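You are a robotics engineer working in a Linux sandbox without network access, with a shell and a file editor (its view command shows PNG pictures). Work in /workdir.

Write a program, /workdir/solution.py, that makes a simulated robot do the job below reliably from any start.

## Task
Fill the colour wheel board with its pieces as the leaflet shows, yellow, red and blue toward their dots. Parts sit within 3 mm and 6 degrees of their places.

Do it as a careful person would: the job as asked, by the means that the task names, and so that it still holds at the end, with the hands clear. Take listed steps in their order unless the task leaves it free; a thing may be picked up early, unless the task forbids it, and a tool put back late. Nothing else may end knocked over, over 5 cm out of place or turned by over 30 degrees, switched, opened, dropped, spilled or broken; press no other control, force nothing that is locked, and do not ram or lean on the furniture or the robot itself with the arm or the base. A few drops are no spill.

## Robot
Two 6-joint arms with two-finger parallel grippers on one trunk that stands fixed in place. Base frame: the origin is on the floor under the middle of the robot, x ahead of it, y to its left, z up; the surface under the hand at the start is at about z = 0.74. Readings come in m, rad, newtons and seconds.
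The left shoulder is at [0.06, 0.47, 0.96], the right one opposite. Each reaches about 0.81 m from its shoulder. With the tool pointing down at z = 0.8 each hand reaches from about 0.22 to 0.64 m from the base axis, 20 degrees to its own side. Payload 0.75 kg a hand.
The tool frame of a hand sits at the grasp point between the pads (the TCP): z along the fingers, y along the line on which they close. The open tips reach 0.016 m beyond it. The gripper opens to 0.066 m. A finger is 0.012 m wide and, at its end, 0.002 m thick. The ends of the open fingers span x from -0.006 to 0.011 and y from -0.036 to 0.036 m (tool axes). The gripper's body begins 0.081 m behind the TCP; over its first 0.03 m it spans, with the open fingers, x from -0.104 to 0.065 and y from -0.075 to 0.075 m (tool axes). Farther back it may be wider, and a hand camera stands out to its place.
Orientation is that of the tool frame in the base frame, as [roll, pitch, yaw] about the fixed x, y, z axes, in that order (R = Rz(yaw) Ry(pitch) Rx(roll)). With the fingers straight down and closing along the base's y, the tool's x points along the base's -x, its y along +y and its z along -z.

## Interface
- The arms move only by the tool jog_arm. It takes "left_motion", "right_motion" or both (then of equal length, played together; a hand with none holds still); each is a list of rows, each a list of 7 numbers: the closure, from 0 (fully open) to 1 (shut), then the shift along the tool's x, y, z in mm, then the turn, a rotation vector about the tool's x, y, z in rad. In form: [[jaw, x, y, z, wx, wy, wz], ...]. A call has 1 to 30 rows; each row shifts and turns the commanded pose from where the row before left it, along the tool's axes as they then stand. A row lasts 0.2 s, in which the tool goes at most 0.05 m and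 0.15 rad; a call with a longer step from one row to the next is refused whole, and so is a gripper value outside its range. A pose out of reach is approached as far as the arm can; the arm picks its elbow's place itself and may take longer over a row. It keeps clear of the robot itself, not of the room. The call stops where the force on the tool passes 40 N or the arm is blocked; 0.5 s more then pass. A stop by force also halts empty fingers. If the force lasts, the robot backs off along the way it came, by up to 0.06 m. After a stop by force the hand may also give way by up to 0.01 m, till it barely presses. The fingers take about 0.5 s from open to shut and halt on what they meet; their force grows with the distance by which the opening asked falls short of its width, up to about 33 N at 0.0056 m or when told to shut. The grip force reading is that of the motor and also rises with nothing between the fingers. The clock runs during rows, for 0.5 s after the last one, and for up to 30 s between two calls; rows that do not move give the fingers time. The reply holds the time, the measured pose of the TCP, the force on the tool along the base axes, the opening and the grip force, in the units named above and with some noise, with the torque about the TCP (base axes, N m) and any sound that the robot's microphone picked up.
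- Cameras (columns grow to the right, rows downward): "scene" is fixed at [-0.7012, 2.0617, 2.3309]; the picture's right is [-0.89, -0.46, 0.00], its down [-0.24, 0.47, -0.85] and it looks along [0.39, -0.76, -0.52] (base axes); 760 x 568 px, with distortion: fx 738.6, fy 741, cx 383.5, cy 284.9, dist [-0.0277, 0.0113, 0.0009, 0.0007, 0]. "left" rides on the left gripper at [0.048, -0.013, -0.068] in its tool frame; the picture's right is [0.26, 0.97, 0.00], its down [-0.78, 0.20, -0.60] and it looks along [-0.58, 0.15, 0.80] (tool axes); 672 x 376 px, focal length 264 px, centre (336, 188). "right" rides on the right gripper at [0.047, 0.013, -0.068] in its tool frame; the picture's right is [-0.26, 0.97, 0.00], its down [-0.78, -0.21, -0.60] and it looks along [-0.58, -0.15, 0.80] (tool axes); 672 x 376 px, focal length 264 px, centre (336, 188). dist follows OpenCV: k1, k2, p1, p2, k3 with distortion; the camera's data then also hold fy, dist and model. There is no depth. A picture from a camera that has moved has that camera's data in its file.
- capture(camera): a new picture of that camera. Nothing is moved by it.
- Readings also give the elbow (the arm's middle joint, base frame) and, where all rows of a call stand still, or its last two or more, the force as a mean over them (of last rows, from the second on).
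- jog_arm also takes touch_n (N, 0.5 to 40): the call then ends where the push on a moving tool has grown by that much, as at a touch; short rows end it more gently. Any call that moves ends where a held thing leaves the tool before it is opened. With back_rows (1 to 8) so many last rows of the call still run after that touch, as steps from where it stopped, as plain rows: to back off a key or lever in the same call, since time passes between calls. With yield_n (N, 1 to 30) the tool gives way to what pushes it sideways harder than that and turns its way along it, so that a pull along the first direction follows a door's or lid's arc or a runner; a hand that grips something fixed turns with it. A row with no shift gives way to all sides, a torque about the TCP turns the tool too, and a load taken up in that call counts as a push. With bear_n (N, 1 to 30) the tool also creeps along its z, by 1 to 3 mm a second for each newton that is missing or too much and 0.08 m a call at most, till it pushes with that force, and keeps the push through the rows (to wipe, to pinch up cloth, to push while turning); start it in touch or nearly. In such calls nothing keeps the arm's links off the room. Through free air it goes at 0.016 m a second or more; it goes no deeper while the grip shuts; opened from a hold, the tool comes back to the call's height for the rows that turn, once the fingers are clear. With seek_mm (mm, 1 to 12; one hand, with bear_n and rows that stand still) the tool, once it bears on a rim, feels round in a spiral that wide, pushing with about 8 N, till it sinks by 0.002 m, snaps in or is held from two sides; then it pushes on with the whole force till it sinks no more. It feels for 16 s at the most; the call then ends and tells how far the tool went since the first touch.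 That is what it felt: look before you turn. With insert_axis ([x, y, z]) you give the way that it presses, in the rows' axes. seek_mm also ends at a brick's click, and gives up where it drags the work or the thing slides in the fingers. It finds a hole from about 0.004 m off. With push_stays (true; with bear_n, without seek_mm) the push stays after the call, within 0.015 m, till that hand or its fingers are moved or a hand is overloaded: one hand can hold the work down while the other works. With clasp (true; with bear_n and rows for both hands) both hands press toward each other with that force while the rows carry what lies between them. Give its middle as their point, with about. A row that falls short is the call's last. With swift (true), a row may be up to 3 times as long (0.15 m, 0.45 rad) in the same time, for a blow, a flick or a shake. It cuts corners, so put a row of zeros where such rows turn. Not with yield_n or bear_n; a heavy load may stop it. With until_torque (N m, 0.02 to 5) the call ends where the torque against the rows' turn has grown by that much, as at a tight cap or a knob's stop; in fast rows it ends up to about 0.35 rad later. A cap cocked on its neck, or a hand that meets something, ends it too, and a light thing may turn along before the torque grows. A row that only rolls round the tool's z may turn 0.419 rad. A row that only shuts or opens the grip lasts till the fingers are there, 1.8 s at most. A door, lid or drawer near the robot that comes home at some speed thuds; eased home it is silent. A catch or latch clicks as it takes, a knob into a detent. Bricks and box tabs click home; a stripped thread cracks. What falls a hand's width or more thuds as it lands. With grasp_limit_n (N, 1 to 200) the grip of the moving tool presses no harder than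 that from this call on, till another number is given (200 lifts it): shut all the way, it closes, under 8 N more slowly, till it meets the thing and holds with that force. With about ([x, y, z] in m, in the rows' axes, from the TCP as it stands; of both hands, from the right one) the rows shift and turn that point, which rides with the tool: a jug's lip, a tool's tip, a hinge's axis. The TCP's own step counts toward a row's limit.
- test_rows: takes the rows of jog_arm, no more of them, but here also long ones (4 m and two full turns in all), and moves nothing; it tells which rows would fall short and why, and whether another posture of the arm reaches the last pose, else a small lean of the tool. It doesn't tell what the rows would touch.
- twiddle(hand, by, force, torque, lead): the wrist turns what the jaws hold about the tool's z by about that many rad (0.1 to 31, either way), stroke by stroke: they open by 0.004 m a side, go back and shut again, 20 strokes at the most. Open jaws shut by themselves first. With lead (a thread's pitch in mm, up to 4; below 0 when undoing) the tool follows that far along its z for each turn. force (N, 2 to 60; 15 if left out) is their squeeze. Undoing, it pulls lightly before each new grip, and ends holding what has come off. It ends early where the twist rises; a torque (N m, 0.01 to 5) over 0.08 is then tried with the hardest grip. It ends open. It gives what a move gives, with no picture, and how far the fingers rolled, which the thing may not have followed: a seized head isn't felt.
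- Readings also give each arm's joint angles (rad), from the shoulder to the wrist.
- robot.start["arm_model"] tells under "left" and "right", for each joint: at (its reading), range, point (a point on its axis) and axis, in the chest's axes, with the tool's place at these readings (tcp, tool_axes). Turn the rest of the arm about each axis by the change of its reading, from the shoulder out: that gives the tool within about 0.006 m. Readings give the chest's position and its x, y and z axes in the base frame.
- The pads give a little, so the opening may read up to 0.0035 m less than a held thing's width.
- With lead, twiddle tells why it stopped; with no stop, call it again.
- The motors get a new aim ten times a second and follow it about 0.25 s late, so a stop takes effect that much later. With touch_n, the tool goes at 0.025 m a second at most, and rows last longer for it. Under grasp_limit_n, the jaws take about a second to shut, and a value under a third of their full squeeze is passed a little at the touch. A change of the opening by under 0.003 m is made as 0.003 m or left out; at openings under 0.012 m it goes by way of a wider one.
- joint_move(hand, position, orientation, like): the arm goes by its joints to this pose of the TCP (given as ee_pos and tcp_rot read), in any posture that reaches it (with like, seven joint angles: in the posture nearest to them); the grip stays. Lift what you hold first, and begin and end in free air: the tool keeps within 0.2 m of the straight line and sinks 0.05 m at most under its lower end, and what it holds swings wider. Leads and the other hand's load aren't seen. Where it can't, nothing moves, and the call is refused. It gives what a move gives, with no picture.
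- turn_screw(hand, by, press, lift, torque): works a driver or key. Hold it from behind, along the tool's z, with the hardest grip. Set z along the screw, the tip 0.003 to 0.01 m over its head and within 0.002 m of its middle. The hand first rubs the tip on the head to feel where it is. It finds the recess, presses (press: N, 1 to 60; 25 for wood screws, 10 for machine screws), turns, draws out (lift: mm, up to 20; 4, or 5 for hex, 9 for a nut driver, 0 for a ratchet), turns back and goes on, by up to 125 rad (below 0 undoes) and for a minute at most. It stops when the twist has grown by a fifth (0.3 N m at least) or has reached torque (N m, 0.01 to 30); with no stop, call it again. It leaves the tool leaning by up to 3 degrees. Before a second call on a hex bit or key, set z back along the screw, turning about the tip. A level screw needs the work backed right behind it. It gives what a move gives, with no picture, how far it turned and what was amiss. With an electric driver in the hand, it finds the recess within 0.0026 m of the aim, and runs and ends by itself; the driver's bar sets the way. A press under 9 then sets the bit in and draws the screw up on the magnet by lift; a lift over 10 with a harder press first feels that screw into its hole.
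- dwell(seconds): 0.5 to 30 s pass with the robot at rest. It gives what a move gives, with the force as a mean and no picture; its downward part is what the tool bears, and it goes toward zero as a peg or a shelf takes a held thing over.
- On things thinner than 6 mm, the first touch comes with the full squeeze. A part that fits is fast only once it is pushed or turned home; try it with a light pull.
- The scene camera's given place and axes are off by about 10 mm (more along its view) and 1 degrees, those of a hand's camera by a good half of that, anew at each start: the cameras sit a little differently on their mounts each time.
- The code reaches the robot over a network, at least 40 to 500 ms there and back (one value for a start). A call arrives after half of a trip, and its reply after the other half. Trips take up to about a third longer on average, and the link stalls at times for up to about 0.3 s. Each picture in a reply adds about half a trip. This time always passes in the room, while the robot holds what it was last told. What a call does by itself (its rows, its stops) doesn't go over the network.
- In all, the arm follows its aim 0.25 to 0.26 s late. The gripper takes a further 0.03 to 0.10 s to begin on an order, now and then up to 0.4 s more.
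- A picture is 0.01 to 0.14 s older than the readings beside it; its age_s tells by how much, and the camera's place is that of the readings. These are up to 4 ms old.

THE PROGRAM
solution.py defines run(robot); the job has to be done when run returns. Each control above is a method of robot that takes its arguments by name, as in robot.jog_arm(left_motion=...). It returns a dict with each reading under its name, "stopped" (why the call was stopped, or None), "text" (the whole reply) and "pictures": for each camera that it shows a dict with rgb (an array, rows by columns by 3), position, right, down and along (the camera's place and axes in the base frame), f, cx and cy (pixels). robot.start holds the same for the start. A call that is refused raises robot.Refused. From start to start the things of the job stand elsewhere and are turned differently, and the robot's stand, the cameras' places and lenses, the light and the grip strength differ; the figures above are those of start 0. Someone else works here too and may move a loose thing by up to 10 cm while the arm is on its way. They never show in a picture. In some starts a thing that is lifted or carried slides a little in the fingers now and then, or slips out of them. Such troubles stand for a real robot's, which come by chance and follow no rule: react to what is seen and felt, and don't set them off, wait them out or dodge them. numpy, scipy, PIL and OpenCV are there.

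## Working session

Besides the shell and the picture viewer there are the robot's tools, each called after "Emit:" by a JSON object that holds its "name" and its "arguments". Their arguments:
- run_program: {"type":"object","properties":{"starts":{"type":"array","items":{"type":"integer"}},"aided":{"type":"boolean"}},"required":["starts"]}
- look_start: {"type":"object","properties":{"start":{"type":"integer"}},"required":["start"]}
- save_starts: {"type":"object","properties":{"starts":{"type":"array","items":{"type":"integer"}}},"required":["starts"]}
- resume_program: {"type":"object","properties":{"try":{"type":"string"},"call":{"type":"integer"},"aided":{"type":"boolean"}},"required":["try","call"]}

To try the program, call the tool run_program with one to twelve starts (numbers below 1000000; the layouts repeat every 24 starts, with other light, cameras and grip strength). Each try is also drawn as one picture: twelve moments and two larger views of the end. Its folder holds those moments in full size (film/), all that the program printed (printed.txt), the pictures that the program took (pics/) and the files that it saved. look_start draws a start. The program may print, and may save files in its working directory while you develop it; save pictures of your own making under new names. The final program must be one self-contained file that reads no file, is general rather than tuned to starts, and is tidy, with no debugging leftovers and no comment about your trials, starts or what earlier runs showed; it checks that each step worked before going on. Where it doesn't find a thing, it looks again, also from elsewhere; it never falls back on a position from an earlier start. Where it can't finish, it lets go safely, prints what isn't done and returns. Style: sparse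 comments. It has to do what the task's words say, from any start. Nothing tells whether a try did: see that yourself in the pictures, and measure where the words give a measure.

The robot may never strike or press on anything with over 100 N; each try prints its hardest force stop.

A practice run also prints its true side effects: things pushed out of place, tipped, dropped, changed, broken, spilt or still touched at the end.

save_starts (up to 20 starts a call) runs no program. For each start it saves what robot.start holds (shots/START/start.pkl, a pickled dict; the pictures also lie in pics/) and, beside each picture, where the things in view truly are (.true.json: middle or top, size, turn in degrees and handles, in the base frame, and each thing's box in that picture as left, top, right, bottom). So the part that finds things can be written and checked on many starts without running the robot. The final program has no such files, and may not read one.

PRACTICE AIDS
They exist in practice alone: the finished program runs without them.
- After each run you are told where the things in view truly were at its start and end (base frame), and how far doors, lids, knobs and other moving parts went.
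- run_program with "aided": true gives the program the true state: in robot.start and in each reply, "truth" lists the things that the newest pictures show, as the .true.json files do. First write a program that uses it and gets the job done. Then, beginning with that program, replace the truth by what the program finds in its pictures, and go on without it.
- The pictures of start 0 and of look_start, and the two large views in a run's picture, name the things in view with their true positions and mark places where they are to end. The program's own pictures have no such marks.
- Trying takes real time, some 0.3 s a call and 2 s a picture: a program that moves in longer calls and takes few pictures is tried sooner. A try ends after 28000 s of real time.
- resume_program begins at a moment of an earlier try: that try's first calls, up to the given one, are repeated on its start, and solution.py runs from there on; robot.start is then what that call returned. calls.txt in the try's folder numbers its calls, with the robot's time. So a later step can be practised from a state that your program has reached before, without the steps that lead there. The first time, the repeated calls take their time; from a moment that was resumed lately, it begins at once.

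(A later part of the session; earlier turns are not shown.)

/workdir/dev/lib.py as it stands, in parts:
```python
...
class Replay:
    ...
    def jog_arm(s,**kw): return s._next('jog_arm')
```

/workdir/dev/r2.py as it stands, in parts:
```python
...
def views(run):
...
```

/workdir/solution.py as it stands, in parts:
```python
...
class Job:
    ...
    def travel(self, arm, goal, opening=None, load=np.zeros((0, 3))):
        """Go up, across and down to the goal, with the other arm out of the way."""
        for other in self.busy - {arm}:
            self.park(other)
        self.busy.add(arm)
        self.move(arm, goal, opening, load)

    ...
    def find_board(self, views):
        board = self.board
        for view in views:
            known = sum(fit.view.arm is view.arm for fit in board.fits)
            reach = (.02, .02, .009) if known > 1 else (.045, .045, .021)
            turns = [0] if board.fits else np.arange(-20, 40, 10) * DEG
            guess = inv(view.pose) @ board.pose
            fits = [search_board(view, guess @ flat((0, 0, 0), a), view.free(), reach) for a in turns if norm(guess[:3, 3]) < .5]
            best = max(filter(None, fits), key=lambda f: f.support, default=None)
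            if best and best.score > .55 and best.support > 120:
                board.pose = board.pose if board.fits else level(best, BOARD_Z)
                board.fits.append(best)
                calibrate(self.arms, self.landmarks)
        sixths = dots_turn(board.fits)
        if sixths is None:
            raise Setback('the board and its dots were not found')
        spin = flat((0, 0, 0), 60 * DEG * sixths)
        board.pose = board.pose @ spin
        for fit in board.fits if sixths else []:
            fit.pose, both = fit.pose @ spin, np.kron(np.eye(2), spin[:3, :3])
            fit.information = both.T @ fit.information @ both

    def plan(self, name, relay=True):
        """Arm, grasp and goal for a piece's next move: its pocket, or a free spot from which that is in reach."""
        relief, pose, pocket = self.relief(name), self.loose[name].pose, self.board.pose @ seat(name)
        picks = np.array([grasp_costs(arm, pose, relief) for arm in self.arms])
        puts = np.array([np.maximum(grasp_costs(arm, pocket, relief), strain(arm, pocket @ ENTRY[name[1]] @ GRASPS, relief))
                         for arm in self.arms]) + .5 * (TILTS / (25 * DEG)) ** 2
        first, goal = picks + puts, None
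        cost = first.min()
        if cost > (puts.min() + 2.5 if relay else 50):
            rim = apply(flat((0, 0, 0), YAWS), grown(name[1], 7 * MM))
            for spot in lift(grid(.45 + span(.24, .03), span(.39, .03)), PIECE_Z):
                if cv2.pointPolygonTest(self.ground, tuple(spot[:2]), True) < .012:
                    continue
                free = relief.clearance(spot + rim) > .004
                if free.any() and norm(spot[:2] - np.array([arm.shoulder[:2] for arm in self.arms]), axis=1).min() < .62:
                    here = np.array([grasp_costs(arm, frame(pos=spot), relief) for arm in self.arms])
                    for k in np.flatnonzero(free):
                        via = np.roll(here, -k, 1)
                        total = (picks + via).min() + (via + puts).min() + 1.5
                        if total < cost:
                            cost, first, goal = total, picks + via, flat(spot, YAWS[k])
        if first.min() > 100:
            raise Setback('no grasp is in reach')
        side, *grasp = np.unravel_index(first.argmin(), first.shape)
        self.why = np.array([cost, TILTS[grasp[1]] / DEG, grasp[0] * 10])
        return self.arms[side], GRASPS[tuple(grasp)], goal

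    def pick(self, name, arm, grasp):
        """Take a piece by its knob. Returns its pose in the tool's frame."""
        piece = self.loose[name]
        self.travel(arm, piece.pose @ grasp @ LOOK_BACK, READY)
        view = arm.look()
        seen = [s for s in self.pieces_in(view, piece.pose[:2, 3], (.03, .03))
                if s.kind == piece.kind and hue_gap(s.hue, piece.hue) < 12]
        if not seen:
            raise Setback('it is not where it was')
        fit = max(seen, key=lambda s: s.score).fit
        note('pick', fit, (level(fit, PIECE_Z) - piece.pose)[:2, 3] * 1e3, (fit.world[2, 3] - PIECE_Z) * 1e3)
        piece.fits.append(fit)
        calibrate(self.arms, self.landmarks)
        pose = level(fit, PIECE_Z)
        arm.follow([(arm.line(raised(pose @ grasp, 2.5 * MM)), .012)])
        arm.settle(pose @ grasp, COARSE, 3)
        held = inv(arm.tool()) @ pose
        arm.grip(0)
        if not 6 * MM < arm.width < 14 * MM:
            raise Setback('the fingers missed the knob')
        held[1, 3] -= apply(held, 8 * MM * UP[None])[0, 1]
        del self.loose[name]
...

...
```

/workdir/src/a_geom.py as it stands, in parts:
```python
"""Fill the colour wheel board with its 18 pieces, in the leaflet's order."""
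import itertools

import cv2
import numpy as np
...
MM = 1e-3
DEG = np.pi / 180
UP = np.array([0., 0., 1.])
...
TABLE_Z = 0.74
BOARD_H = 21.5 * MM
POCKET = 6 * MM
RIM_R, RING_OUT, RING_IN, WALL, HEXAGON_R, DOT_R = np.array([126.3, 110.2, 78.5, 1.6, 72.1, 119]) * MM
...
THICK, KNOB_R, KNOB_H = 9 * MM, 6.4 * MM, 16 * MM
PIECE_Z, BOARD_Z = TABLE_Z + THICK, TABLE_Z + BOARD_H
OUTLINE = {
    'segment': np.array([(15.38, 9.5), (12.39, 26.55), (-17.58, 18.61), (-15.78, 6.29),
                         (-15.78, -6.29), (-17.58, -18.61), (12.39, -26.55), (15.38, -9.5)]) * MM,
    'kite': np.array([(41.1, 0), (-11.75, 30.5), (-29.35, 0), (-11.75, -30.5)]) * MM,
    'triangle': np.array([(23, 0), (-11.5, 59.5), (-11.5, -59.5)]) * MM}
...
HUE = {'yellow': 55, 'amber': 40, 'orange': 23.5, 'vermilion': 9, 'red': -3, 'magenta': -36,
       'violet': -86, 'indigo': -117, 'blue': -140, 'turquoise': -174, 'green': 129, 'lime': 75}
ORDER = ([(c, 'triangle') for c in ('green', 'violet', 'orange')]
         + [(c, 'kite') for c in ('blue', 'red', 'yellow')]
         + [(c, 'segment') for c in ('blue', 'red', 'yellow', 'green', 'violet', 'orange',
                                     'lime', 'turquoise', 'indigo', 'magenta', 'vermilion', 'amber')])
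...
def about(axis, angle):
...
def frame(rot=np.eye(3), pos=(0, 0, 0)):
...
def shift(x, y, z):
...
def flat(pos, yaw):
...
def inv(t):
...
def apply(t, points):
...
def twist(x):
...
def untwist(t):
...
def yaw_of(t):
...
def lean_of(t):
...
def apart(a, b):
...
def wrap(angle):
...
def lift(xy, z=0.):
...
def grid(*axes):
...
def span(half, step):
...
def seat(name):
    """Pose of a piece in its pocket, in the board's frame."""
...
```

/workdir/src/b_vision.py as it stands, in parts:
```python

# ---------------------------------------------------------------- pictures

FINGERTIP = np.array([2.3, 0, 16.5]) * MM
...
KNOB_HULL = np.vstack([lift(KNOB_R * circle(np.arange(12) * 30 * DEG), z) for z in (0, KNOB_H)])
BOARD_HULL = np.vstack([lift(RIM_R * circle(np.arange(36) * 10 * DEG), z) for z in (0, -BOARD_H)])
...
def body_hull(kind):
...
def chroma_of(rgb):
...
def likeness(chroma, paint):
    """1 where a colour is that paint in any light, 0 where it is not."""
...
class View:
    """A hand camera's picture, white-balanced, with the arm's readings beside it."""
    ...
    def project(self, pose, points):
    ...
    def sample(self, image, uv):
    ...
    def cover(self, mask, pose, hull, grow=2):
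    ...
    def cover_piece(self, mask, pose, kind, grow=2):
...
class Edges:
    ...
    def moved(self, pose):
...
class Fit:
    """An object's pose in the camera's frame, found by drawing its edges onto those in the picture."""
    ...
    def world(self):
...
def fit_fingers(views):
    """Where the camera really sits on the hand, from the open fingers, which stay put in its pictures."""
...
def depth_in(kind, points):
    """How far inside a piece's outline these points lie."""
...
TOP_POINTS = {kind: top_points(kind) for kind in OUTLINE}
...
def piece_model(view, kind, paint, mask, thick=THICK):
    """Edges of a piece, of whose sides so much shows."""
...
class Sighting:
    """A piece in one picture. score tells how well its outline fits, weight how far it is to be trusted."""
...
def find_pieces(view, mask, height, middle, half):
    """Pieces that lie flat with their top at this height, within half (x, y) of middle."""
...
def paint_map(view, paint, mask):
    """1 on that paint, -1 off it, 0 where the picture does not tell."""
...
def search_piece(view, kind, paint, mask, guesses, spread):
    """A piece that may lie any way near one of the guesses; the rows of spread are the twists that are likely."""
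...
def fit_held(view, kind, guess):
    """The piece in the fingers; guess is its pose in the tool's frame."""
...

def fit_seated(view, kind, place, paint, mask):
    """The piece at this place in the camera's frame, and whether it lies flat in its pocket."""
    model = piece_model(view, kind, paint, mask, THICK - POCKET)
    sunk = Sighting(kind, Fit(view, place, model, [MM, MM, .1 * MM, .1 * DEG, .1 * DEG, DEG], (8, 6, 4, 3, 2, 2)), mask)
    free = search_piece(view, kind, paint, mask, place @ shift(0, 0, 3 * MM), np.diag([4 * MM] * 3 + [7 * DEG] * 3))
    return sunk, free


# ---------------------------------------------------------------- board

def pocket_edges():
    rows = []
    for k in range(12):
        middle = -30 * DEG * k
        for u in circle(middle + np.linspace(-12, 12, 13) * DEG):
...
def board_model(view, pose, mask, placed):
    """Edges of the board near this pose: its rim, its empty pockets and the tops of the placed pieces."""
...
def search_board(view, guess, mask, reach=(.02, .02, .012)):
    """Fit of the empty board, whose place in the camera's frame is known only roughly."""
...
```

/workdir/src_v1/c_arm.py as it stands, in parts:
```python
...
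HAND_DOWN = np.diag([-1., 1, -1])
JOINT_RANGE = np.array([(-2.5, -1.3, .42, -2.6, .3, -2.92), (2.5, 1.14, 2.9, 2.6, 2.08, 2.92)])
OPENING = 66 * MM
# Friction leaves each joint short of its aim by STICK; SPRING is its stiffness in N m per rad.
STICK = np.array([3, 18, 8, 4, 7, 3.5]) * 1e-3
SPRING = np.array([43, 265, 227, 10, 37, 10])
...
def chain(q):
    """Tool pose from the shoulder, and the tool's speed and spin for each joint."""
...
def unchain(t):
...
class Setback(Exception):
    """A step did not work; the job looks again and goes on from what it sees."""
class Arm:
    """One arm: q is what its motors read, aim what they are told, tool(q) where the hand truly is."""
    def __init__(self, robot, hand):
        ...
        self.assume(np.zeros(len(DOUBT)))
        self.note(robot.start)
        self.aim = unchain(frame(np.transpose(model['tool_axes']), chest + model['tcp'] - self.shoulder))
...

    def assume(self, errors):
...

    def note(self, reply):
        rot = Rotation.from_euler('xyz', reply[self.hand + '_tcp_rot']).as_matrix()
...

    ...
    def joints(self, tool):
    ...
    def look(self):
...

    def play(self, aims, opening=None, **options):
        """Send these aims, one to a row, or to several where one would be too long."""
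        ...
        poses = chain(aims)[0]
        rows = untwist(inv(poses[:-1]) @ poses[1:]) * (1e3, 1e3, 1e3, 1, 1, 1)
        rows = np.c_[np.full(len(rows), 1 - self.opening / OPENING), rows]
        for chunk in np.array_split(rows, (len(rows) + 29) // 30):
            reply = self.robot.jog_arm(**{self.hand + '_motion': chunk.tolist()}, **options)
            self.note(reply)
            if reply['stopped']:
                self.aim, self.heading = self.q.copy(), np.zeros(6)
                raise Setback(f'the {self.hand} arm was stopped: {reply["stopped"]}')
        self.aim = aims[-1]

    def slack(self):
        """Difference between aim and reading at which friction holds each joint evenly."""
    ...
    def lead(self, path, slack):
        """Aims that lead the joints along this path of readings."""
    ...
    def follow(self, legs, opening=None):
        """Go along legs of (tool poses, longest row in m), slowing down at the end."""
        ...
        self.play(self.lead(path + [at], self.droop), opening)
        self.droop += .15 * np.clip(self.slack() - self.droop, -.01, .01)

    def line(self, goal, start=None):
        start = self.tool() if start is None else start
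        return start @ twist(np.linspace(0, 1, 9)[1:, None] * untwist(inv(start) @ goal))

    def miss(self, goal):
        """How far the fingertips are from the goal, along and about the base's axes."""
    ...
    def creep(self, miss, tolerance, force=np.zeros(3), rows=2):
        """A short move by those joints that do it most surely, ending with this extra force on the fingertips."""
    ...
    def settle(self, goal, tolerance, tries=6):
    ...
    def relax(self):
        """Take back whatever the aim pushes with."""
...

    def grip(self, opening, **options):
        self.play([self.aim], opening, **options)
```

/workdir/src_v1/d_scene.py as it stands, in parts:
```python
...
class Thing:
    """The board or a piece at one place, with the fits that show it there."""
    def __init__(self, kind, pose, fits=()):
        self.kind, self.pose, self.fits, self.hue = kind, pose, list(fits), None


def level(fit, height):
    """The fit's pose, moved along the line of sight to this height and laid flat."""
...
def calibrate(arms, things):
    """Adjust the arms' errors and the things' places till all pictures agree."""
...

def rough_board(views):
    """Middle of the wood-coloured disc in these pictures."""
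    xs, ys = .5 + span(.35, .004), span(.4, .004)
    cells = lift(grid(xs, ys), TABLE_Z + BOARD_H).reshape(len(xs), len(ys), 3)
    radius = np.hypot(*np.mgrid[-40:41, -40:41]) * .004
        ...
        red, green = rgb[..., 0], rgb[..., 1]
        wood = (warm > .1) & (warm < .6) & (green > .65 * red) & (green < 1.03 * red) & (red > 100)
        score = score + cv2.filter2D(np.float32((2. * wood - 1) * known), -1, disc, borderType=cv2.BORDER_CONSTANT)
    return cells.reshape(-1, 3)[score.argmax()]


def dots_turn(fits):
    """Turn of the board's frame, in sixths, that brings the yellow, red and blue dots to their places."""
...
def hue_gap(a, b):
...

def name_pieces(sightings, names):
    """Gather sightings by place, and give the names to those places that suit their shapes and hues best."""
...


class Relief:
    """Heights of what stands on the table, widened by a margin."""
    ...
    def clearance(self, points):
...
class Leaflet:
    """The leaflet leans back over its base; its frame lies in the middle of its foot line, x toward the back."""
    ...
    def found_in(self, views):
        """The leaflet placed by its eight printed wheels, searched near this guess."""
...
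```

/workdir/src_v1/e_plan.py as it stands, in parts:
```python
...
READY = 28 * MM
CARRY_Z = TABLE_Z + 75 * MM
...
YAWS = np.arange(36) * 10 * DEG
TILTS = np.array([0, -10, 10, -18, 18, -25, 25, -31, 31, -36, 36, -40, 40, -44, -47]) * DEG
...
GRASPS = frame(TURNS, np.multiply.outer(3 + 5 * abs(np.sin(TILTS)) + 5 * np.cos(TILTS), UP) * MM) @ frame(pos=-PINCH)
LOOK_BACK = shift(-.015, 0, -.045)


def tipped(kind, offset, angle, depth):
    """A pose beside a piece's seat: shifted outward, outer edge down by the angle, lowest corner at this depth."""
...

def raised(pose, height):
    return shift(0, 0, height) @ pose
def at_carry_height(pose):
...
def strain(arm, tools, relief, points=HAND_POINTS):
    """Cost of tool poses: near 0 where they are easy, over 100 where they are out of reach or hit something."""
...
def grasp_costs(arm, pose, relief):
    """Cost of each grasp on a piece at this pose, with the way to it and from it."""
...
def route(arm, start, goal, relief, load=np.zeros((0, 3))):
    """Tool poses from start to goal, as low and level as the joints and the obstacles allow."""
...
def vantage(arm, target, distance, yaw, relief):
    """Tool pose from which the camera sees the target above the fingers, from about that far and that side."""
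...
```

```bash
cd /workdir && python - <<'EOF'
p='src/a_geom.py'; s=open(p).read()
s=s.replace("import itertools\n","import itertools\nfrom collections import Counter\n")
open(p,'w').write(s)

p='src/b_vision.py'; s=open(p).read()
a=s.index("def fit_seated"); b=s.index("# ---------------------------------------------------------------- board")
s=s[:a]+'''def fit_seated(view, kind, place, paint, mask):
    """The piece near this place in the camera's frame, and whether it lies flat in its pocket."""
    fits = [Fit(view, place, piece_model(view, kind, paint, mask, thick), [MM, MM, .1 * MM, .1 * DEG, .1 * DEG, DEG],
                (8, 6, 4, 3, 2, 2)) for thick in (THICK - POCKET, THICK)]
    sunk = Sighting(kind, max(fits, key=lambda f: f.score), mask)
    free = search_piece(view, kind, paint, mask, place @ shift(0, 0, 3 * MM), np.diag([4 * MM] * 3 + [7 * DEG] * 3))
    flat_off, free_off = inv(place) @ sunk.fit.pose, inv(place) @ free.fit.pose
    note('seated', None, sunk.score, untwist(flat_off)[[0, 1, 5]] * (1e3, 1e3, 57), free.score, untwist(free_off) * DEVS)  #DEV
    perched = free.score > sunk.score + .12 and (lean_of(free_off) > 4.5 * DEG or free_off[2, 3] > 4 * MM)
    home = norm(flat_off[:2, 3]) < 2.6 * MM and abs(yaw_of(flat_off)) < 4 * DEG and abs(np.angle(sunk.paint / paint)) < 14 * DEG
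    return (sunk, True) if home and sunk.score > .4 and not perched else (free, False)


'''+s[b:]
open(p,'w').write(s)

p='src/c_arm.py'; s=open(p).read()
s=s.replace('''            reply = self.robot.jog_arm(**{self.hand + '_motion': chunk.tolist()}, **options)
            self.note(reply)
''','''            try:
                reply = self.robot.jog_arm(**{self.hand + '_motion': chunk.tolist()})
            except self.robot.Refused as why:
                raise Setback(f'a move was refused: {why}')
            self.read(reply)
            self.aim = unchain(chain(self.aim)[0] @ reduce(np.matmul, twist(chunk[:, 1:] / ROW_UNITS)))
''')
s=s.replace('''{reply["stopped"]}')
        self.aim = aims[-1]
''','''{reply["stopped"]}')
''')
s=s.replace("* (1e3, 1e3, 1e3, 1, 1, 1)\n","* ROW_UNITS\n")
s=s.replace("OPENING = 66 * MM\n","OPENING = 66 * MM\nROW_UNITS = np.array([1e3, 1e3, 1e3, 1, 1, 1])\n")
s=s.replace("def play(self, aims, opening=None, **options):","def play(self, aims, opening=None):")
s=s.replace("self.note(robot.start)","self.read(robot.start)").replace("def note(self, reply)","def read(self, reply)")
s=s.replace('''        self.droop += .15 * np.clip(self.slack() - self.droop, -.01, .01)
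''','''        self.droop += .15 * np.clip(self.slack() - self.droop, -.01, .01)

    def ease(self, goal):
        """Go to a pose close by, keeping whatever the aim pushes with."""
        path = self.joints(self.line(goal))
        self.play(self.lead(path[[1, 3, 5, 7, 7]], self.slack()))
''')
s=s.replace('''    def grip(self, opening, **options):
        self.play([self.aim], opening, **options)''','''    def grip(self, opening):
        self.play([self.aim], opening)''')
open(p,'w').write(s)
s=open('src/a_geom.py').read().replace("from collections import Counter\n","from collections import Counter\nfrom functools import reduce\n"); open('src/a_geom.py','w').write(s)

p='src/d_scene.py'; s=open(p).read()
s=s.replace('''        self.kind, self.pose, self.fits, self.hue = kind, pose, list(fits), None
''','''        self.kind, self.pose, self.fits = kind, pose, list(fits)
''')
s=s.replace('''def rough_board(views):
    """Middle of the wood-coloured disc in these pictures."""
    xs, ys = .5 + span(.35, .004), span(.4, .004)
''','''def rough_board(views, filled=False):
    """Middle of the wood-coloured disc in these pictures, which may be filled with pieces."""
    xs, ys = .5 + span(.35, .004), span(.4, .004)
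''')
s=s.replace('''(red > 100)
''','''(red > 100)
        wood |= filled & (abs(chroma_of(rgb)) > .3)
''')
a=s.index("def name_pieces"); b=s.index("class Relief")
s=s[:a]+'''def gather(sightings):
    """The pieces that these sightings show, each with its paint, its hue and the weight of its evidence."""
    groups, pieces = [], []
    for sighting in sorted(sightings, key=lambda s: -s.weight):
        pose = level(sighting.fit, PIECE_Z)
        for first, members in groups:
            if apart(first, pose) < .022:
                members.append(sighting)
                break
        else:
            groups.append((pose, [sighting]))
    for _, members in groups:
        kind = max(OUTLINE, key=lambda k: sum(s.weight for s in members if s.kind == k))
        members = [s for s in members if s.kind == kind and s.weight > .03]
        if sum(s.weight for s in members) > .25:
            pose = level(members[0].fit, PIECE_Z)
            piece = Thing(kind, pose, [s.fit for s in members if s.weight > .25
                                       and abs(wrap(yaw_of(s.fit.world) - yaw_of(pose))) < 15 * DEG])
            piece.hue = np.angle(sum(s.weight * abs(s.paint) ** 2 * np.exp(1j * s.hue * DEG) for s in members)) / DEG
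            piece.paint, piece.weight = members[0].paint, sum(s.weight for s in members)
            pieces.append(piece)
    return pieces


def name_pieces(pieces, hues):
    """Give the names of these hues to the pieces whose shapes and hues suit them best."""
    names = list(hues)
    cost = [[(hue_gap(p.hue, hues[name]) / 6) ** 2 + 99 * (p.kind != name[1]) - 4 * min(p.weight, 1.5) for p in pieces]
            + [4] * len(names) for name in names]
    return {names[i]: pieces[j] for i, j in zip(*linear_sum_assignment(cost)) if j < len(pieces)} if names else {}


'''+s[b:]
open(p,'w').write(s)

p='src/e_plan.py'; s=open(p).read()
a=s.index("def tipped"); b=s.index("def raised")
s=s[:a]+'''# A piece goes in toe first: tipped, short of its place, and deep enough to be led there by the pocket's walls.
TOE = {kind: np.array([pick(OUTLINE[kind][:, 0]), 0, -THICK]) for kind, pick in (('segment', min), ('kite', max), ('triangle', max))}


def tipped(kind, short):
    way = np.sign(TOE[kind][0])
    return frame(about(1, way * 10 * DEG), TOE[kind] + (-way * short, 0, POCKET - 3.7 * MM)) @ frame(pos=-TOE[kind])


ENTRY = {'segment': tipped('segment', 6 * MM), 'kite': tipped('kite', 3.5 * MM), 'triangle': tipped('triangle', 4 * MM)}


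def grown(kind, margin):
    """Points over a piece and this margin around it."""
    points = grid(span(.07, .007), span(.07, .007))
    return lift(points[depth_in(kind, points) > -margin])


'''+s[b:]
s=s.replace("LOOK_BACK = shift(-.015, 0, -.045)\n\n\n","LOOK_BACK = shift(-.015, 0, -.045)\n")
open(p,'w').write(s)
EOF
cat > src/f_job.py <<'EOF'


# ---------------------------------------------------------------- the job

COARSE = np.array([1.5 * MM] * 3 + [1.5 * DEG] * 3)
FINE = np.array([.5 * MM] * 2 + [MM] + [DEG] * 2 + [.4 * DEG])
HOVER = np.array([MM] * 2 + [2.5 * MM] + [1.5 * DEG] * 2 + [.6 * DEG])
SWEEP = ((.3, .3, 0), (.48, .3, 0), (.66, .3, 0), (.48, .14, -90), (.48, .32, -90), (.48, .5, -90))
TRIES = 8


class Job:
    """A piece is loose (its pose known), lost, in a hand or placed (its pose in the board's frame known)."""

    def __init__(self, robot):
        self.arms = [Arm(robot, 'left'), Arm(robot, 'right')]
        self.views = [View(robot.start['pictures'][arm.hand], arm) for arm in self.arms]
        self.busy = set(self.arms)
        self.board = self.leaflet = self.ground = None
        self.loose, self.placed, self.last_seen, self.strays, self.landmarks = {}, {}, {}, [], []
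        self.hues = {name: HUE[name[0]] for name in ORDER}
        self.paints = {name: .7 * np.exp(1j * hue * DEG) for name, hue in self.hues.items()}
        self.name = self.holder = self.held = None
        self.failures, self.doubtful, self.inspected = Counter(), False, False

    # Moving about

    def standing(self):
        return {**self.loose, **{name: Thing(p.kind, self.board.pose @ p.pose) for name, p in self.placed.items()}}

    def relief(self, without=None):
        return Relief(self.board.pose, [p for name, p in self.standing().items() if name != without] + self.strays, self.leaflet)

    def travel(self, arm, goal, opening=None):
        """Go up, across and down to the goal, with the other arm out of the way."""
        for other in self.busy - {arm}:
            self.park(other)
        self.busy.add(arm)
        self.move(arm, goal, opening)

    def move(self, arm, goal, opening=None):
        start = arm.tool()
        load = apply(self.held, body_hull(self.name[1])) if arm is self.holder else np.zeros((0, 3))
        low = CARRY_Z + (.015 if len(load) else 0)
        above = [raised(pose, max(low - pose[2, 3], 0)) for pose in (start, goal)]
        legs = [(arm.line(above[0]), .02)] if above[0][2, 3] > start[2, 3] + .004 else []
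        legs.append((route(arm, *above, self.relief(), load), .035))
        if above[1][2, 3] > goal[2, 3]:
            legs.append((arm.line(goal, above[1]), .015))
        arm.follow(legs, opening)

    def park(self, arm):
        self.move(arm, frame(HAND_DOWN, arm.shoulder + (.3, .06 * np.sign(arm.shoulder[1]), .04)))
        self.busy.discard(arm)

    def look_at(self, target, distance, yaw, arm=None):
        relief = self.relief()
        options = {a: vantage(a, target, distance, yaw * DEG, relief) for a in ([arm] if arm else self.arms)}
        arm = min(options, key=lambda a: options[a][1] - (a in self.busy))
        if options[arm][1] > 100:
            return None
        self.travel(arm, options[arm][0], None if self.holder else OPENING)
        return arm.look()

    # Finding things

    def clear_mask(self, view):
        mask = view.free()
        if view.arm is self.holder:
            view.cover_piece(mask, inv(view.arm.mount) @ self.held, self.name[1], 4)
        return mask

    def pieces_in(self, view, middle=(.5, 0), half=(.33, .7)):
        mask, seen = view.free(), inv(view.pose)
        view.cover(mask, seen @ self.board.pose, BOARD_HULL)
        view.cover(mask, seen @ self.leaflet.pose, self.leaflet.hull)
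        for piece in self.placed.values():
            view.cover_piece(mask, seen @ self.board.pose @ piece.pose, piece.kind)
        return find_pieces(view, mask, PIECE_Z, middle, half)

    def survey(self):
        """Find the board, the leaflet and the pieces, and learn from them where the hands truly are."""
        self.board = Thing('board', flat(rough_board(self.views), 0))
        self.leaflet = Leaflet(flat(self.board.pose[:3, 3] + (.115, -.015, -BOARD_H), 0), .07)
        self.landmarks, close, wide = [self.board], [], self.views[:2]
        for arm in sorted(self.arms, key=lambda a: abs(a.tool()[1, 3])):
            side, change = np.sign(arm.shoulder[1]), 15 * self.failures[None]
            for distance, yaw in ((.26, 0), (.22, -90), (.3, 50)):
                close.append(self.look_at(self.board.pose[:3, 3], distance, (yaw + change) * side, arm))
            for x, y, yaw in SWEEP:
                wide.append(self.look_at(np.array([x, y * side, TABLE_Z]), .42, yaw * side, arm))
            arm.seat = inv(fit_fingers([v for v in close + wide if v and v.arm is arm]).pose @ frame(pos=-FINGERTIP))
            arm.assume(arm.errors)
        self.views = [view for view in wide + close if view]
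        self.find_board([view for view in close + wide if view])
        self.leaflet = Leaflet(flat(self.board.pose[:3, 3] + (.14, -.015, -BOARD_H), 0), .06).found_in(self.views)
        pieces = gather([s for view in self.views for s in self.pieces_in(view)])
        self.loose = name_pieces(pieces, self.hues)
        self.strays = [piece for piece in pieces if piece not in self.loose.values() and piece.weight > .6]
        for name, piece in self.loose.items():
            self.hues[name], self.paints[name] = piece.hue, piece.paint
        self.landmarks += self.loose.values()
        calibrate(self.arms, self.landmarks)
        ground = [apply(p.pose, lift(OUTLINE[p.kind])) for p in self.loose.values()] + [apply(self.board.pose, BOARD_HULL)]
        self.ground = cv2.convexHull(np.float32(np.vstack(ground)[:, :2]))
        note('survey', None, len(self.loose), len(self.strays), len(self.board.fits), self.board.pose[:2, 3] * 1e3, yaw_of(self.board.pose) / DEG)  #DEV

    def find_board(self, views):
        board = self.board
        for view in views:
            known = sum(fit.view.arm is view.arm for fit in board.fits)
            reach = (.02, .02, .009) if known > 1 else (.045, .045, .021)
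            turns = [0] if board.fits else np.arange(-20, 40, 10) * DEG
            guess = inv(view.pose) @ board.pose
            fits = [search_board(view, guess @ flat((0, 0, 0), a), view.free(), reach) for a in turns if norm(guess[:3, 3]) < .5]
            best = max(filter(None, fits), key=lambda f: f.support, default=None)
            if best and best.score > .55 and best.support > 120:
                board.pose = board.pose if board.fits else level(best, BOARD_Z)
                board.fits.append(best)
                calibrate(self.arms, self.landmarks)
        sixths = dots_turn(board.fits)
        if sixths is None:
            raise Setback('the board and its dots were not found')
        spin = flat((0, 0, 0), 60 * DEG * sixths)
        board.pose = board.pose @ spin
        for fit in board.fits if sixths else []:
            fit.pose, both = fit.pose @ spin, np.kron(np.eye(2), spin[:3, :3])
            fit.information = both.T @ fit.information @ both

    def board_in(self, view, guess=None, reach=8):
        """The board in a picture, if it is about where it should be."""
        mask, start = self.clear_mask(view), inv(view.pose) @ (self.board.pose if guess is None else guess)
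        for piece in self.loose.values():
            view.cover_piece(mask, inv(view.pose) @ piece.pose, piece.kind)
        fit = Fit(view, start, board_model(view, start, mask, self.placed), [3 * MM] * 2 + [MM] + [.2 * DEG] * 2 + [DEG],
                  (reach, 6, 4, 3, 2, 2))
        note('board', fit, untwist(inv(start) @ fit.pose) * DEVS)  #DEV
        return fit if fit.score > .42 and fit.support > 35 else None

    def remember_board(self, fit):
        pose = level(fit, BOARD_Z)
        if apart(pose, self.board.pose) > 2 * MM or abs(yaw_of(inv(pose) @ self.board.pose)) > DEG:
            self.board = Thing('board', pose)
            self.landmarks.append(self.board)
        self.board.fits.append(fit)

    def follow_board(self, arm=None):
        """Find the board again after it has been moved."""
        for distance, yaw in ((.3, 0), (.3, 70), (.3, -70), (.4, 0)):
            view = self.look_at(self.board.pose[:3, 3], distance, yaw, arm)
            if view:
                middle = rough_board([view], bool(self.placed))
                fits = [self.board_in(view, flat(middle, yaw_of(self.board.pose) + a), 10) for a in span(30 * DEG, 5 * DEG)]
                fit = max(filter(None, fits), key=lambda f: f.support, default=None)
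                if fit and fit.support > 150 and (self.placed or not dots_turn([fit])):
                    return self.remember_board(fit)
        raise Setback('the board was not found again')

    def lose(self, name, where):
        self.loose.pop(name, None)
        self.last_seen[name] = lift(where[:2], PIECE_Z)

    def settle_at(self, name, fit):
        """Note where a piece lies that may be tilted, or on the board."""
        pose = fit.world
        on_table = lean_of(pose) < 5 * DEG and pose[2, 3] < PIECE_Z + 5 * MM
        self.loose[name] = Thing(name[1], level(fit, PIECE_Z) if on_table else pose)

    def recount(self, view):
        """Take note of the pieces that a picture shows in new places on the table."""
        pieces, hues = gather(self.pieces_in(view)), {n: h for n, h in self.hues.items() if n not in self.placed}
        for name, known in self.loose.items():
            for piece in pieces:
                if apart(piece.pose, known.pose) < .012 and piece.kind == known.kind and hue_gap(piece.hue, hues[name]) < 13:
                    pieces.remove(piece)
                    del hues[name]
                    break
        for name, piece in name_pieces(pieces, hues).items():
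            if hue_gap(piece.hue, hues[name]) < (7 if name in self.loose else 13):
                self.loose[name] = piece
                self.strays = [stray for stray in self.strays if apart(stray.pose, piece.pose) > .015]
                note('recount', None, name, piece.pose[:2, 3] * 1e3, piece.weight)  #DEV

    def search(self, view, name):
        """Look for a piece's paint wherever no other piece accounts for it."""
        mask, camera, paint = view.free(), view.pose, self.paints[name]
        view.cover(mask, inv(camera) @ self.leaflet.pose, self.leaflet.hull)
        for other, piece in self.standing().items():
            if likeness(self.paints[other], paint) > .3:
                view.cover_piece(mask, inv(camera) @ piece.pose, piece.kind, 1)
        painted = cv2.morphologyEx(np.uint8(paint_map(view, paint, mask) > .5), cv2.MORPH_OPEN, np.ones((4, 4)))
        _, _, stats, middles = cv2.connectedComponentsWithStats(painted)
        found = []
        for area, uv in sorted(zip(stats[1:, 4], middles[1:]), key=lambda blob: -blob[0])[:4]:
            ray = camera[:3, :3] @ np.r_[(uv - view.centre) / view.f, 1]
            low, high = ((z - camera[2, 3]) / min(ray[2], -.1) for z in (PIECE_Z + 4 * MM, BOARD_Z + 12 * MM))
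            depth = high if norm((camera[:3, 3] + high * ray - self.board.pose[:3, 3])[:2]) < RIM_R else low
            if 3e-4 < area * (depth / view.f) ** 2 < 7e-3 and depth < .4:
                guesses = inv(camera) @ flat(camera[:3, 3] + depth * ray, YAWS)
                found.append(search_piece(view, name[1], paint, mask, guesses, np.diag([5 * MM] * 2 + [7 * MM] + [14 * DEG] * 2 + [6 * DEG])))
                note('search', found[-1].fit, found[-1].score, found[-1].hue, found[-1].fit.world[:3, 3] * 1e3, lean_of(found[-1].fit.world) / DEG)  #DEV
        best = max((s for s in found if s.shown > .5 and hue_gap(s.hue, self.hues[name]) < 11), key=lambda s: s.score, default=None)
        if best and best.score > .4:
            self.settle_at(name, best.fit)

    def find(self, name):
        """Look for a lost piece where it was last, on the board, and then all over the table."""
        board, change = self.board.pose[:3, 3], 25 * self.failures[name]
        last = self.last_seen.get(name, board)
        stops = [(last, .22, 0), (last, .32, 80), (last, .32, -80), (board, .26, 0), (board, .26, -90), (board, .26, 90)]
        stops += [(np.array([x, y * side, TABLE_Z]), .32, yaw * side) for side in (-1, 1) for x, y, yaw in SWEEP]
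        for target, distance, yaw in stops:
            view = self.look_at(target, distance, yaw + change % 50)
            if view:
                self.recount(view)
            if view and name not in self.loose:
                self.search(view, name)
            if name in self.loose:
                return
        self.failures[name] += 2
        raise Setback('it was not found')

    # Planning

    def free_spots(self, kind, relief):
        """Places among the pieces where one more has room, each with the turns at which it has."""
        rim = apply(flat((0, 0, 0), YAWS), grown(kind, 7 * MM))
        for spot in lift(grid(.45 + span(.24, .03), span(.39, .03)), PIECE_Z):
            if cv2.pointPolygonTest(self.ground, tuple(spot[:2]), True) > .012:
                free = np.flatnonzero(relief.clearance(spot + rim) > .004)
                if len(free) and min(norm((spot - arm.shoulder)[:2]) for arm in self.arms) < .62:
                    yield spot, free

    def plan(self, name, relay):
        """Arm, grasp and goal for a piece's next move: its pocket, or a free spot from which that is in reach."""
        relief, pose, pocket = self.relief(name), self.loose[name].pose, self.board.pose @ seat(name)
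        # After a setback another grasp is preferred.
        whim = min(self.failures[name], 2) * np.random.default_rng(self.failures[name]).random((2, len(YAWS), 1))
        picks = np.array([grasp_costs(arm, pose, relief) for arm in self.arms]) + whim
        puts = np.array([np.maximum(grasp_costs(arm, pocket, relief), strain(arm, pocket @ ENTRY[name[1]] @ GRASPS, relief))
                         for arm in self.arms]) + .5 * (TILTS / (25 * DEG)) ** 2
        first, goal = picks + puts, None
        cost = first.min()
        if cost > (puts.min() + 3 if relay else 50):
            for spot, free in self.free_spots(name[1], relief):
                here = np.array([grasp_costs(arm, frame(pos=spot), relief) for arm in self.arms])
                for k in free:
                    via = np.roll(here, -k, 1)
                    total = (picks + via).min() + (via + puts).min() + 2
                    if total < cost:
                        cost, first, goal = total, picks + via, flat(spot, YAWS[k])
        if cost > 100:
            self.lose(name, pose[:3, 3])
            raise Setback('no grasp is in reach')
        side, *grasp = np.unravel_index(first.argmin(), first.shape)
        note('plan', None, name, self.arms[side].hand, np.array([cost, TILTS[grasp[1]] / DEG, grasp[0] * 10]), goal is not None)  #DEV
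        return self.arms[side], GRASPS[tuple(grasp)], goal

    # Handling

    def pick(self, name, arm, grasp):
        """Look at a piece closely, take it by its knob and lift it."""
        piece, kind = self.loose[name], name[1]
        self.travel(arm, piece.pose @ grasp @ LOOK_BACK, READY)
        view = arm.look()
        seen = [s for s in (self.pieces_in(view, piece.pose[:2, 3], (.03, .03)) if piece.pose[2, 3] == PIECE_Z else [])
                if s.kind == kind and hue_gap(s.hue, self.hues[name]) < 12 and s.score > .5]
        if seen:
            sighting = max(seen, key=lambda s: s.score)
            self.loose[name] = Thing(kind, level(sighting.fit, PIECE_Z))
        else:
            sighting = search_piece(view, kind, self.paints[name], view.free(), inv(view.pose) @ piece.pose,
                                    np.diag([5 * MM] * 3 + [8 * DEG] * 3))
            self.settle_at(name, sighting.fit)
        change = untwist(inv(piece.pose) @ self.loose[name].pose)
        note('pick', sighting.fit, len(seen), sighting.score, sighting.hue - self.hues[name], change * DEVS)  #DEV
        if sighting.score < .35 or sighting.shown < .4 or hue_gap(sighting.hue, self.hues[name]) > 12:
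            self.lose(name, piece.pose[:3, 3])
            raise Setback('it is not where it was')
        if norm(change[:3]) > 12 * MM or norm(change[3:]) > 15 * DEG:
            raise Setback('it has been moved')
        if seen and piece in self.landmarks and norm(change[:3]) < 6 * MM:
            piece.fits.append(sighting.fit)
        calibrate(self.arms, self.landmarks)
        self.settle_at(name, sighting.fit)
        self.paints[name], pose = sighting.paint, self.loose[name].pose
        arm.follow([(arm.line(raised(pose @ grasp, 2.5 * MM)), .012)])
        arm.settle(pose @ grasp, COARSE, 3)
        held = inv(arm.tool()) @ pose
        arm.grip(0)
        if not 8 * MM < arm.width < 14 * MM:
            raise Setback('the fingers missed the knob')
        # The fingers have drawn the knob into their middle and set it upright between them.
        held = frame(about(0, np.arctan2(-held[1, 2], -held[2, 2])).T) @ held
        held[1, 3] -= apply(held, 8 * MM * UP[None])[0, 1]
        self.holder, self.held = arm, held
        del self.loose[name]
        arm.follow([(arm.line(raised(arm.tool(), max(CARRY_Z - pose[2, 3], .04))), .02)])
        self.check_held(arm.look())

    def check_held(self, view):
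        if view.width < 6 * MM:
            raise Setback('it has slipped out of the fingers')
        sighting = fit_held(view, self.name[1], self.held)
        note('held', sighting.fit, sighting.score, untwist(inv(self.held) @ view.arm.mount @ sighting.fit.pose) * DEVS, view.width * 1e3)  #DEV
        if sighting.score < .25:
            raise Setback('it cannot be made out in the fingers')
        self.held = view.arm.mount @ sighting.fit.pose

    def release(self):
        arm = self.holder
        arm.relax()
        self.holder = None
        arm.grip(READY)

    def hover(self):
        """Bring the piece just over its pocket, by sight. Returns the pose that it is to end in."""
        arm, pocket, entry = self.holder, seat(self.name), ENTRY[self.name[1]]
        fit = None
        for again in (False, True):
            if again:
                self.follow_board(arm)
            if strain(arm, self.board.pose @ pocket @ np.array([entry, np.eye(4)]) @ inv(self.held), self.relief()).max() > 115:
                raise Setback('its pocket is out of reach as it is held')
            self.travel(arm, at_carry_height(self.board.pose @ pocket @ entry) @ inv(self.held))
            view = arm.look()
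            self.check_held(view)
            if fit := self.board_in(view):
                break
        for height in (12 * MM, 7 * MM):
            if not fit:
                raise Setback('the board cannot be made out')
            place = fit.world @ pocket
            goal = raised(place @ entry, height) @ inv(self.held)
            if height < 10 * MM:
                arm.settle(goal, HOVER, 4)
                return place
            self.remember_board(fit)
            arm.follow([(arm.line(goal), .012)])
            view = arm.look()
            self.check_held(view)
            fit = self.board_in(view, fit.world)

    def enter(self, place):
        """Toe into the pocket, along it to its end, and down flat. True if the piece then lies on its floor."""
        arm, held, kind = self.holder, self.held, self.name[1]
        toe, way = TOE[kind], np.sign(TOE[kind][0])
        push = way * place[:3, 0]

        def pose():
            return inv(place) @ arm.tool() @ held

        def toe_off():
            return apply(pose(), toe[None])[0] - toe

        def step(tag):  #DEV
            note(tag, None, toe_off() * 1e3, untwist(pose())[2:] * DEVS[2:])  #DEV

        step('above')  #DEV
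        for _ in range(3):
            arm.creep(arm.miss(place @ ENTRY[kind] @ inv(held)), FINE, rows=4)
            step('entry')  #DEV
            if toe_off()[2] < POCKET - 2.4 * MM:
                break
        else:
            return False
        for _ in range(3):
            ahead, _, height = toe_off() * (way, 1, 1)
            arm.creep(np.r_[max(-ahead, 0) * push - max(height - 2.5 * MM, 0) * UP, 0, 0, 0], FINE * (1, 1, .7, 2, 2, 1), 1.2 * push, 4)
            step('slid')  #DEV
            if way * toe_off()[0] > -MM:
                break
        if not -2 * MM < way * toe_off()[0] < 4.5 * MM:
            return False
        arm.ease(place @ shift(*toe_off()[:2], 0) @ inv(held))
        step('level')  #DEV
        for _ in range(4):
            if pose()[2, 3] < 1.2 * MM and lean_of(pose()) < 3 * DEG:
                break
            arm.creep(np.r_[0, 0, -max(pose()[2, 3], 0), arm.miss(place @ inv(held))[3:5], 0], FINE, -1.5 * UP, 3)
            step('press')  #DEV
        return pose()[2, 3] < 2.2 * MM

    def insert(self):
        name, arm = self.name, self.holder
        for _ in range(3):
            place = self.hover()
            if self.enter(place):
                break
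            arm.relax()
        else:
            self.doubtful = True
            raise Setback('it does not go into its pocket')
        self.release()
        self.placed[name], self.inspected = Thing(name[1], seat(name)), False
        arm.follow([(arm.line(place @ inv(self.held) @ LOOK_BACK), .015)])
        view = arm.look()
        fit = self.board_in(view, place @ inv(seat(name)))
        if not fit:
            self.doubtful = True
        elif not self.check_seated(name, [fit]):
            raise Setback('it does not lie flat in its pocket')

    def check_seated(self, name, fits):
        """Judge a placed piece by the pictures of these fits of the board; if it is not seated it counts as loose."""
        sightings = []
        for fit in fits:
            view, place = fit.view, fit.pose @ seat(name)
            mask = view.free()
            for other, piece in self.placed.items():
                if other != name:
                    view.cover(mask, fit.pose @ piece.pose, KNOB_HULL)
            if view.sample(mask, view.project(place, TOP_POINTS[name[1]])).mean() > .6:
                sighting, seated = fit_seated(view, name[1], place, self.paints[name], mask)
                if seated:
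                    self.placed[name].pose = inv(fit.pose) @ sighting.fit.pose if name[1] != 'segment' else seat(name)
                    return True
                sightings.append(sighting)
        if not sightings:
            return True
        best = max(sightings, key=lambda s: s.score)
        self.lose(name, (self.board.pose @ self.placed.pop(name).pose)[:3, 3])
        if best.score > .35:
            self.settle_at(name, best.fit)
        return False

    def inspect(self):
        """Look the whole board over from several sides."""
        fits = []
        for side, yaw in ((1, -80), (-1, 80), (0, 0)):
            target = self.board.pose[:3, 3] + (-.02 * (side == 0), .03 * side, 0)
            view = self.look_at(target, .2, yaw)
            if view and not self.board_in(view):
                self.follow_board()
            elif view:
                fits.append(self.board_in(view))
        if not fits:
            raise Setback('the board cannot be made out')
        self.doubtful, self.inspected = False, True
        for name in list(self.placed):
            nearest = sorted(fits, key=lambda f: norm((f.pose @ seat(name))[:3, 3]))
            if self.failures[name] < TRIES - 2 and not self.check_seated(name, nearest):
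                self.failures[name] += 2
                print(f'The {" ".join(name)} does not lie flat in its pocket.')

    def put_down(self, goal):
        arm, name = self.holder, self.name
        self.travel(arm, raised(goal, 14 * MM) @ inv(self.held))
        self.check_held(arm.look())
        for _ in range(3):
            arm.creep(arm.miss(goal @ inv(self.held)), COARSE, -2 * UP, 4)
            pose = arm.tool() @ self.held
            note('down', None, untwist(inv(goal) @ pose) * DEVS)  #DEV
            if pose[2, 3] < PIECE_Z + 2 * MM:
                break
        if pose[2, 3] > PIECE_Z + 7 * MM:
            self.strays.append(Thing(name[1], goal))
            raise Setback('something lies under it')
        self.release()
        self.loose[name] = Thing(name[1], flat(lift(pose[:2, 3], PIECE_Z), yaw_of(pose)))

    def set_aside(self):
        """Lay the held piece on the nearest free spot."""
        arm, relief = self.holder, self.relief()
        goals = np.concatenate([flat(spot, YAWS[free]) for spot, free in self.free_spots(self.name[1], relief)])
        cost = strain(arm, goals @ inv(self.held), relief) + strain(arm, raised(goals, .06) @ inv(self.held), relief)
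        self.put_down(goals[np.argmin(cost + 10 * apart(goals, arm.tool()))])

    def back_off(self):
        """After a setback: see what the fingers still hold, and take the hand up out of the way."""
        if self.holder and self.holder.width < 6 * MM:
            self.lose(self.name, (self.holder.tool() @ self.held)[:3, 3])
            self.holder = None
        for arm in self.busy:
            if arm is not self.holder and arm.opening < READY:
                arm.grip(READY)
            if arm.tool()[2, 3] < CARRY_Z:
                arm.follow([(arm.line(raised(arm.tool(), CARRY_Z + .01 - arm.tool()[2, 3])), .015)])

    def advance(self):
        """Do the next thing that the job needs. False when nothing is left to do."""
        left = [name for name in ORDER if name not in self.placed and self.failures[name] < TRIES]
        if self.holder:
            self.set_aside()
        elif self.ground is None:
            self.survey()
        elif self.doubtful or not (left or self.inspected):
            self.name = None
            self.inspect()
        elif left:
            self.name = name = left[0]
            if name not in self.loose:
                self.find(name)
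            for relay in (True, False, False):
                arm, grasp, goal = self.plan(name, relay)
                self.pick(name, arm, grasp)
                if goal is None:
                    self.insert()
                    note('truth', None, truth_of(name))  #DEV
                    return True
                self.put_down(goal)
            raise Setback('its pocket stays out of reach')
        else:
            return False
        return True

    def work(self):
        troubled = False
        while self.failures[None] < 4 and max(self.failures.values(), default=0) < TRIES + 5:
            try:
                if troubled:
                    self.back_off()
                troubled = False
                if not self.advance():
                    return
            except Setback as why:
                print(f'{" ".join(self.name or ["board"]).capitalize()}: {why}.')
                note('SETBACK', None, self.name, why)  #DEV
                self.failures[self.name] += 1
                troubled = True

    def finish(self):
        """Let go of what is held, take the hands clear and tell what is not done."""
        for arm in list(self.busy):
            try:
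                if arm is self.holder:
                    tool = arm.tool()
                    load = apply(tool @ self.held, body_hull(self.name[1]))
                    arm.follow([(arm.line(raised(tool, -self.relief().clearance(load))), .01)])
                    self.release()
                self.park(arm)
            except Setback as why:
                print(f'The {arm.hand} hand could not be taken clear: {why}.')
        missing = [' '.join(name) for name in ORDER if name not in self.placed]
        print('Not in their places: ' + ', '.join(missing) if missing else 'All 18 pieces lie in their places.')


def run(robot):
    job = Job(robot)
    try:
        job.work()
    finally:
        job.finish()
EOF
cat > build.sh <<'EOF'
#!/bin/sh
# ./build.sh dev [extra]  |  ./build.sh
cd /workdir
if [ "$1" = dev ]; then shift; cat src/[a-y]_*.py "$@" dev/z_log.py > solution.py
else cat src/[a-y]_*.py | grep -v '#DEV$' > solution.py; fi
python -m py_compile solution.py
EOF
cat >> dev/z_log.py <<'EOF'
DEVS = np.array([1e3, 1e3, 1e3, 57.3, 57.3, 57.3])
def truth_of(name):
    t = REC.truth.get(' '.join(name)); return t and (t['centre'], t['yaw'], t['tilt'])
EOF
cat >> dev/lib.py <<'EOF'
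DEVS = np.array([1e3, 1e3, 1e3, 57.3, 57.3, 57.3])
def truth_of(name): return None
def note(*a): pass
EOF
cat dev/fake.py dev/t12.py
```

```text
from lib import *
class Refused(Exception): pass
class Fake:
    """kinematic stand-in: follows the command exactly, returns the start picture"""
    Refused=Refused
    def __init__(s,n):
        s.start=pickle.load(open(f'/workdir/shots/{n}/start.pkl','rb'));s.C={h:chain(Arm(s,h).aim)[0] for h in('left','right')};s.r=dict(s.start);s.rows=0;s.sh={h:Arm(s,h).shoulder for h in s.C}
    def capture(s,camera): return s.start
    def jog_arm(s,**kw):
        h='left' if 'left_motion' in kw else 'right'
        for row in kw[h+'_motion']:
            assert norm(row[1:4])<=50 and norm(row[4:])<=.15
            s.C[h]=s.C[h]@twist(np.array(row[1:])*(1e-3,1e-3,1e-3,1,1,1));s.rows+=1
        s.r[h+'_ee_pos']=list(s.C[h][:3,3]+s.sh[h]);s.r[h+'_tcp_rot']=list(Rotation.from_matrix(s.C[h][:3,:3]).as_euler('xyz'));return s.r
if __name__=='__main__':
    B=pickle.load(open('dev/g1.pkl','rb'))
    for n in range(24):
        f=Fake(n);j=Job(f);t=time.time();V,c=j.survey();print(n,(j.board.pose-B[n])[:2,3]*1000,f.rows,round(time.time()-t,1))
        if n==0:
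            for a in V:
                for v in V[a]: print(v.q,a.tool(v.q)[:3,3],stance(a,a.tool(v.q))[3:5]/DEG)
from lib import *
for run in sys.argv[1:]:
    t=time.time();f=Replay(run);j=Job(f);j.survey();t1=time.time()
    E=np.array([np.r_[(p.pose[:2,3]-f.truth[' '.join(n)]['centre'][:2])*1000,wrap(yaw_of(p.pose)-(f.truth[' '.join(n)]['yaw']+90)*DEG)/DEG,hue_gap(p.hue,HUE[n[0]])] for n,p in j.loose.items() if n[1]=='segment'])
    print(run,round(t1-t),len(j.loose),'mean',E.mean(0),'max',abs(E).max(0),j.board.pose[:2,3],yaw_of(j.board.pose)/DEG);o=[]
    for n in ORDER:
        t=time.time();a,g,goal=j.plan(n);s=f'{n[0][:3]}{n[1][0]}:{a.hand[0]}{j.why[1]:.0f}/{j.why[0]:.1f}'
        if goal is not None:
            j.loose[n].pose=goal;a,g,goal=j.plan(n,False);s+=f'>{a.hand[0]}{j.why[1]:.0f}/{j.why[0]:.1f}({time.time()-t:.0f}s)'
        o.append(s);j.placed[n]=Thing(n[1],seat(n));del j.loose[n]
    print('  ',' '.join(o),flush=True)
```

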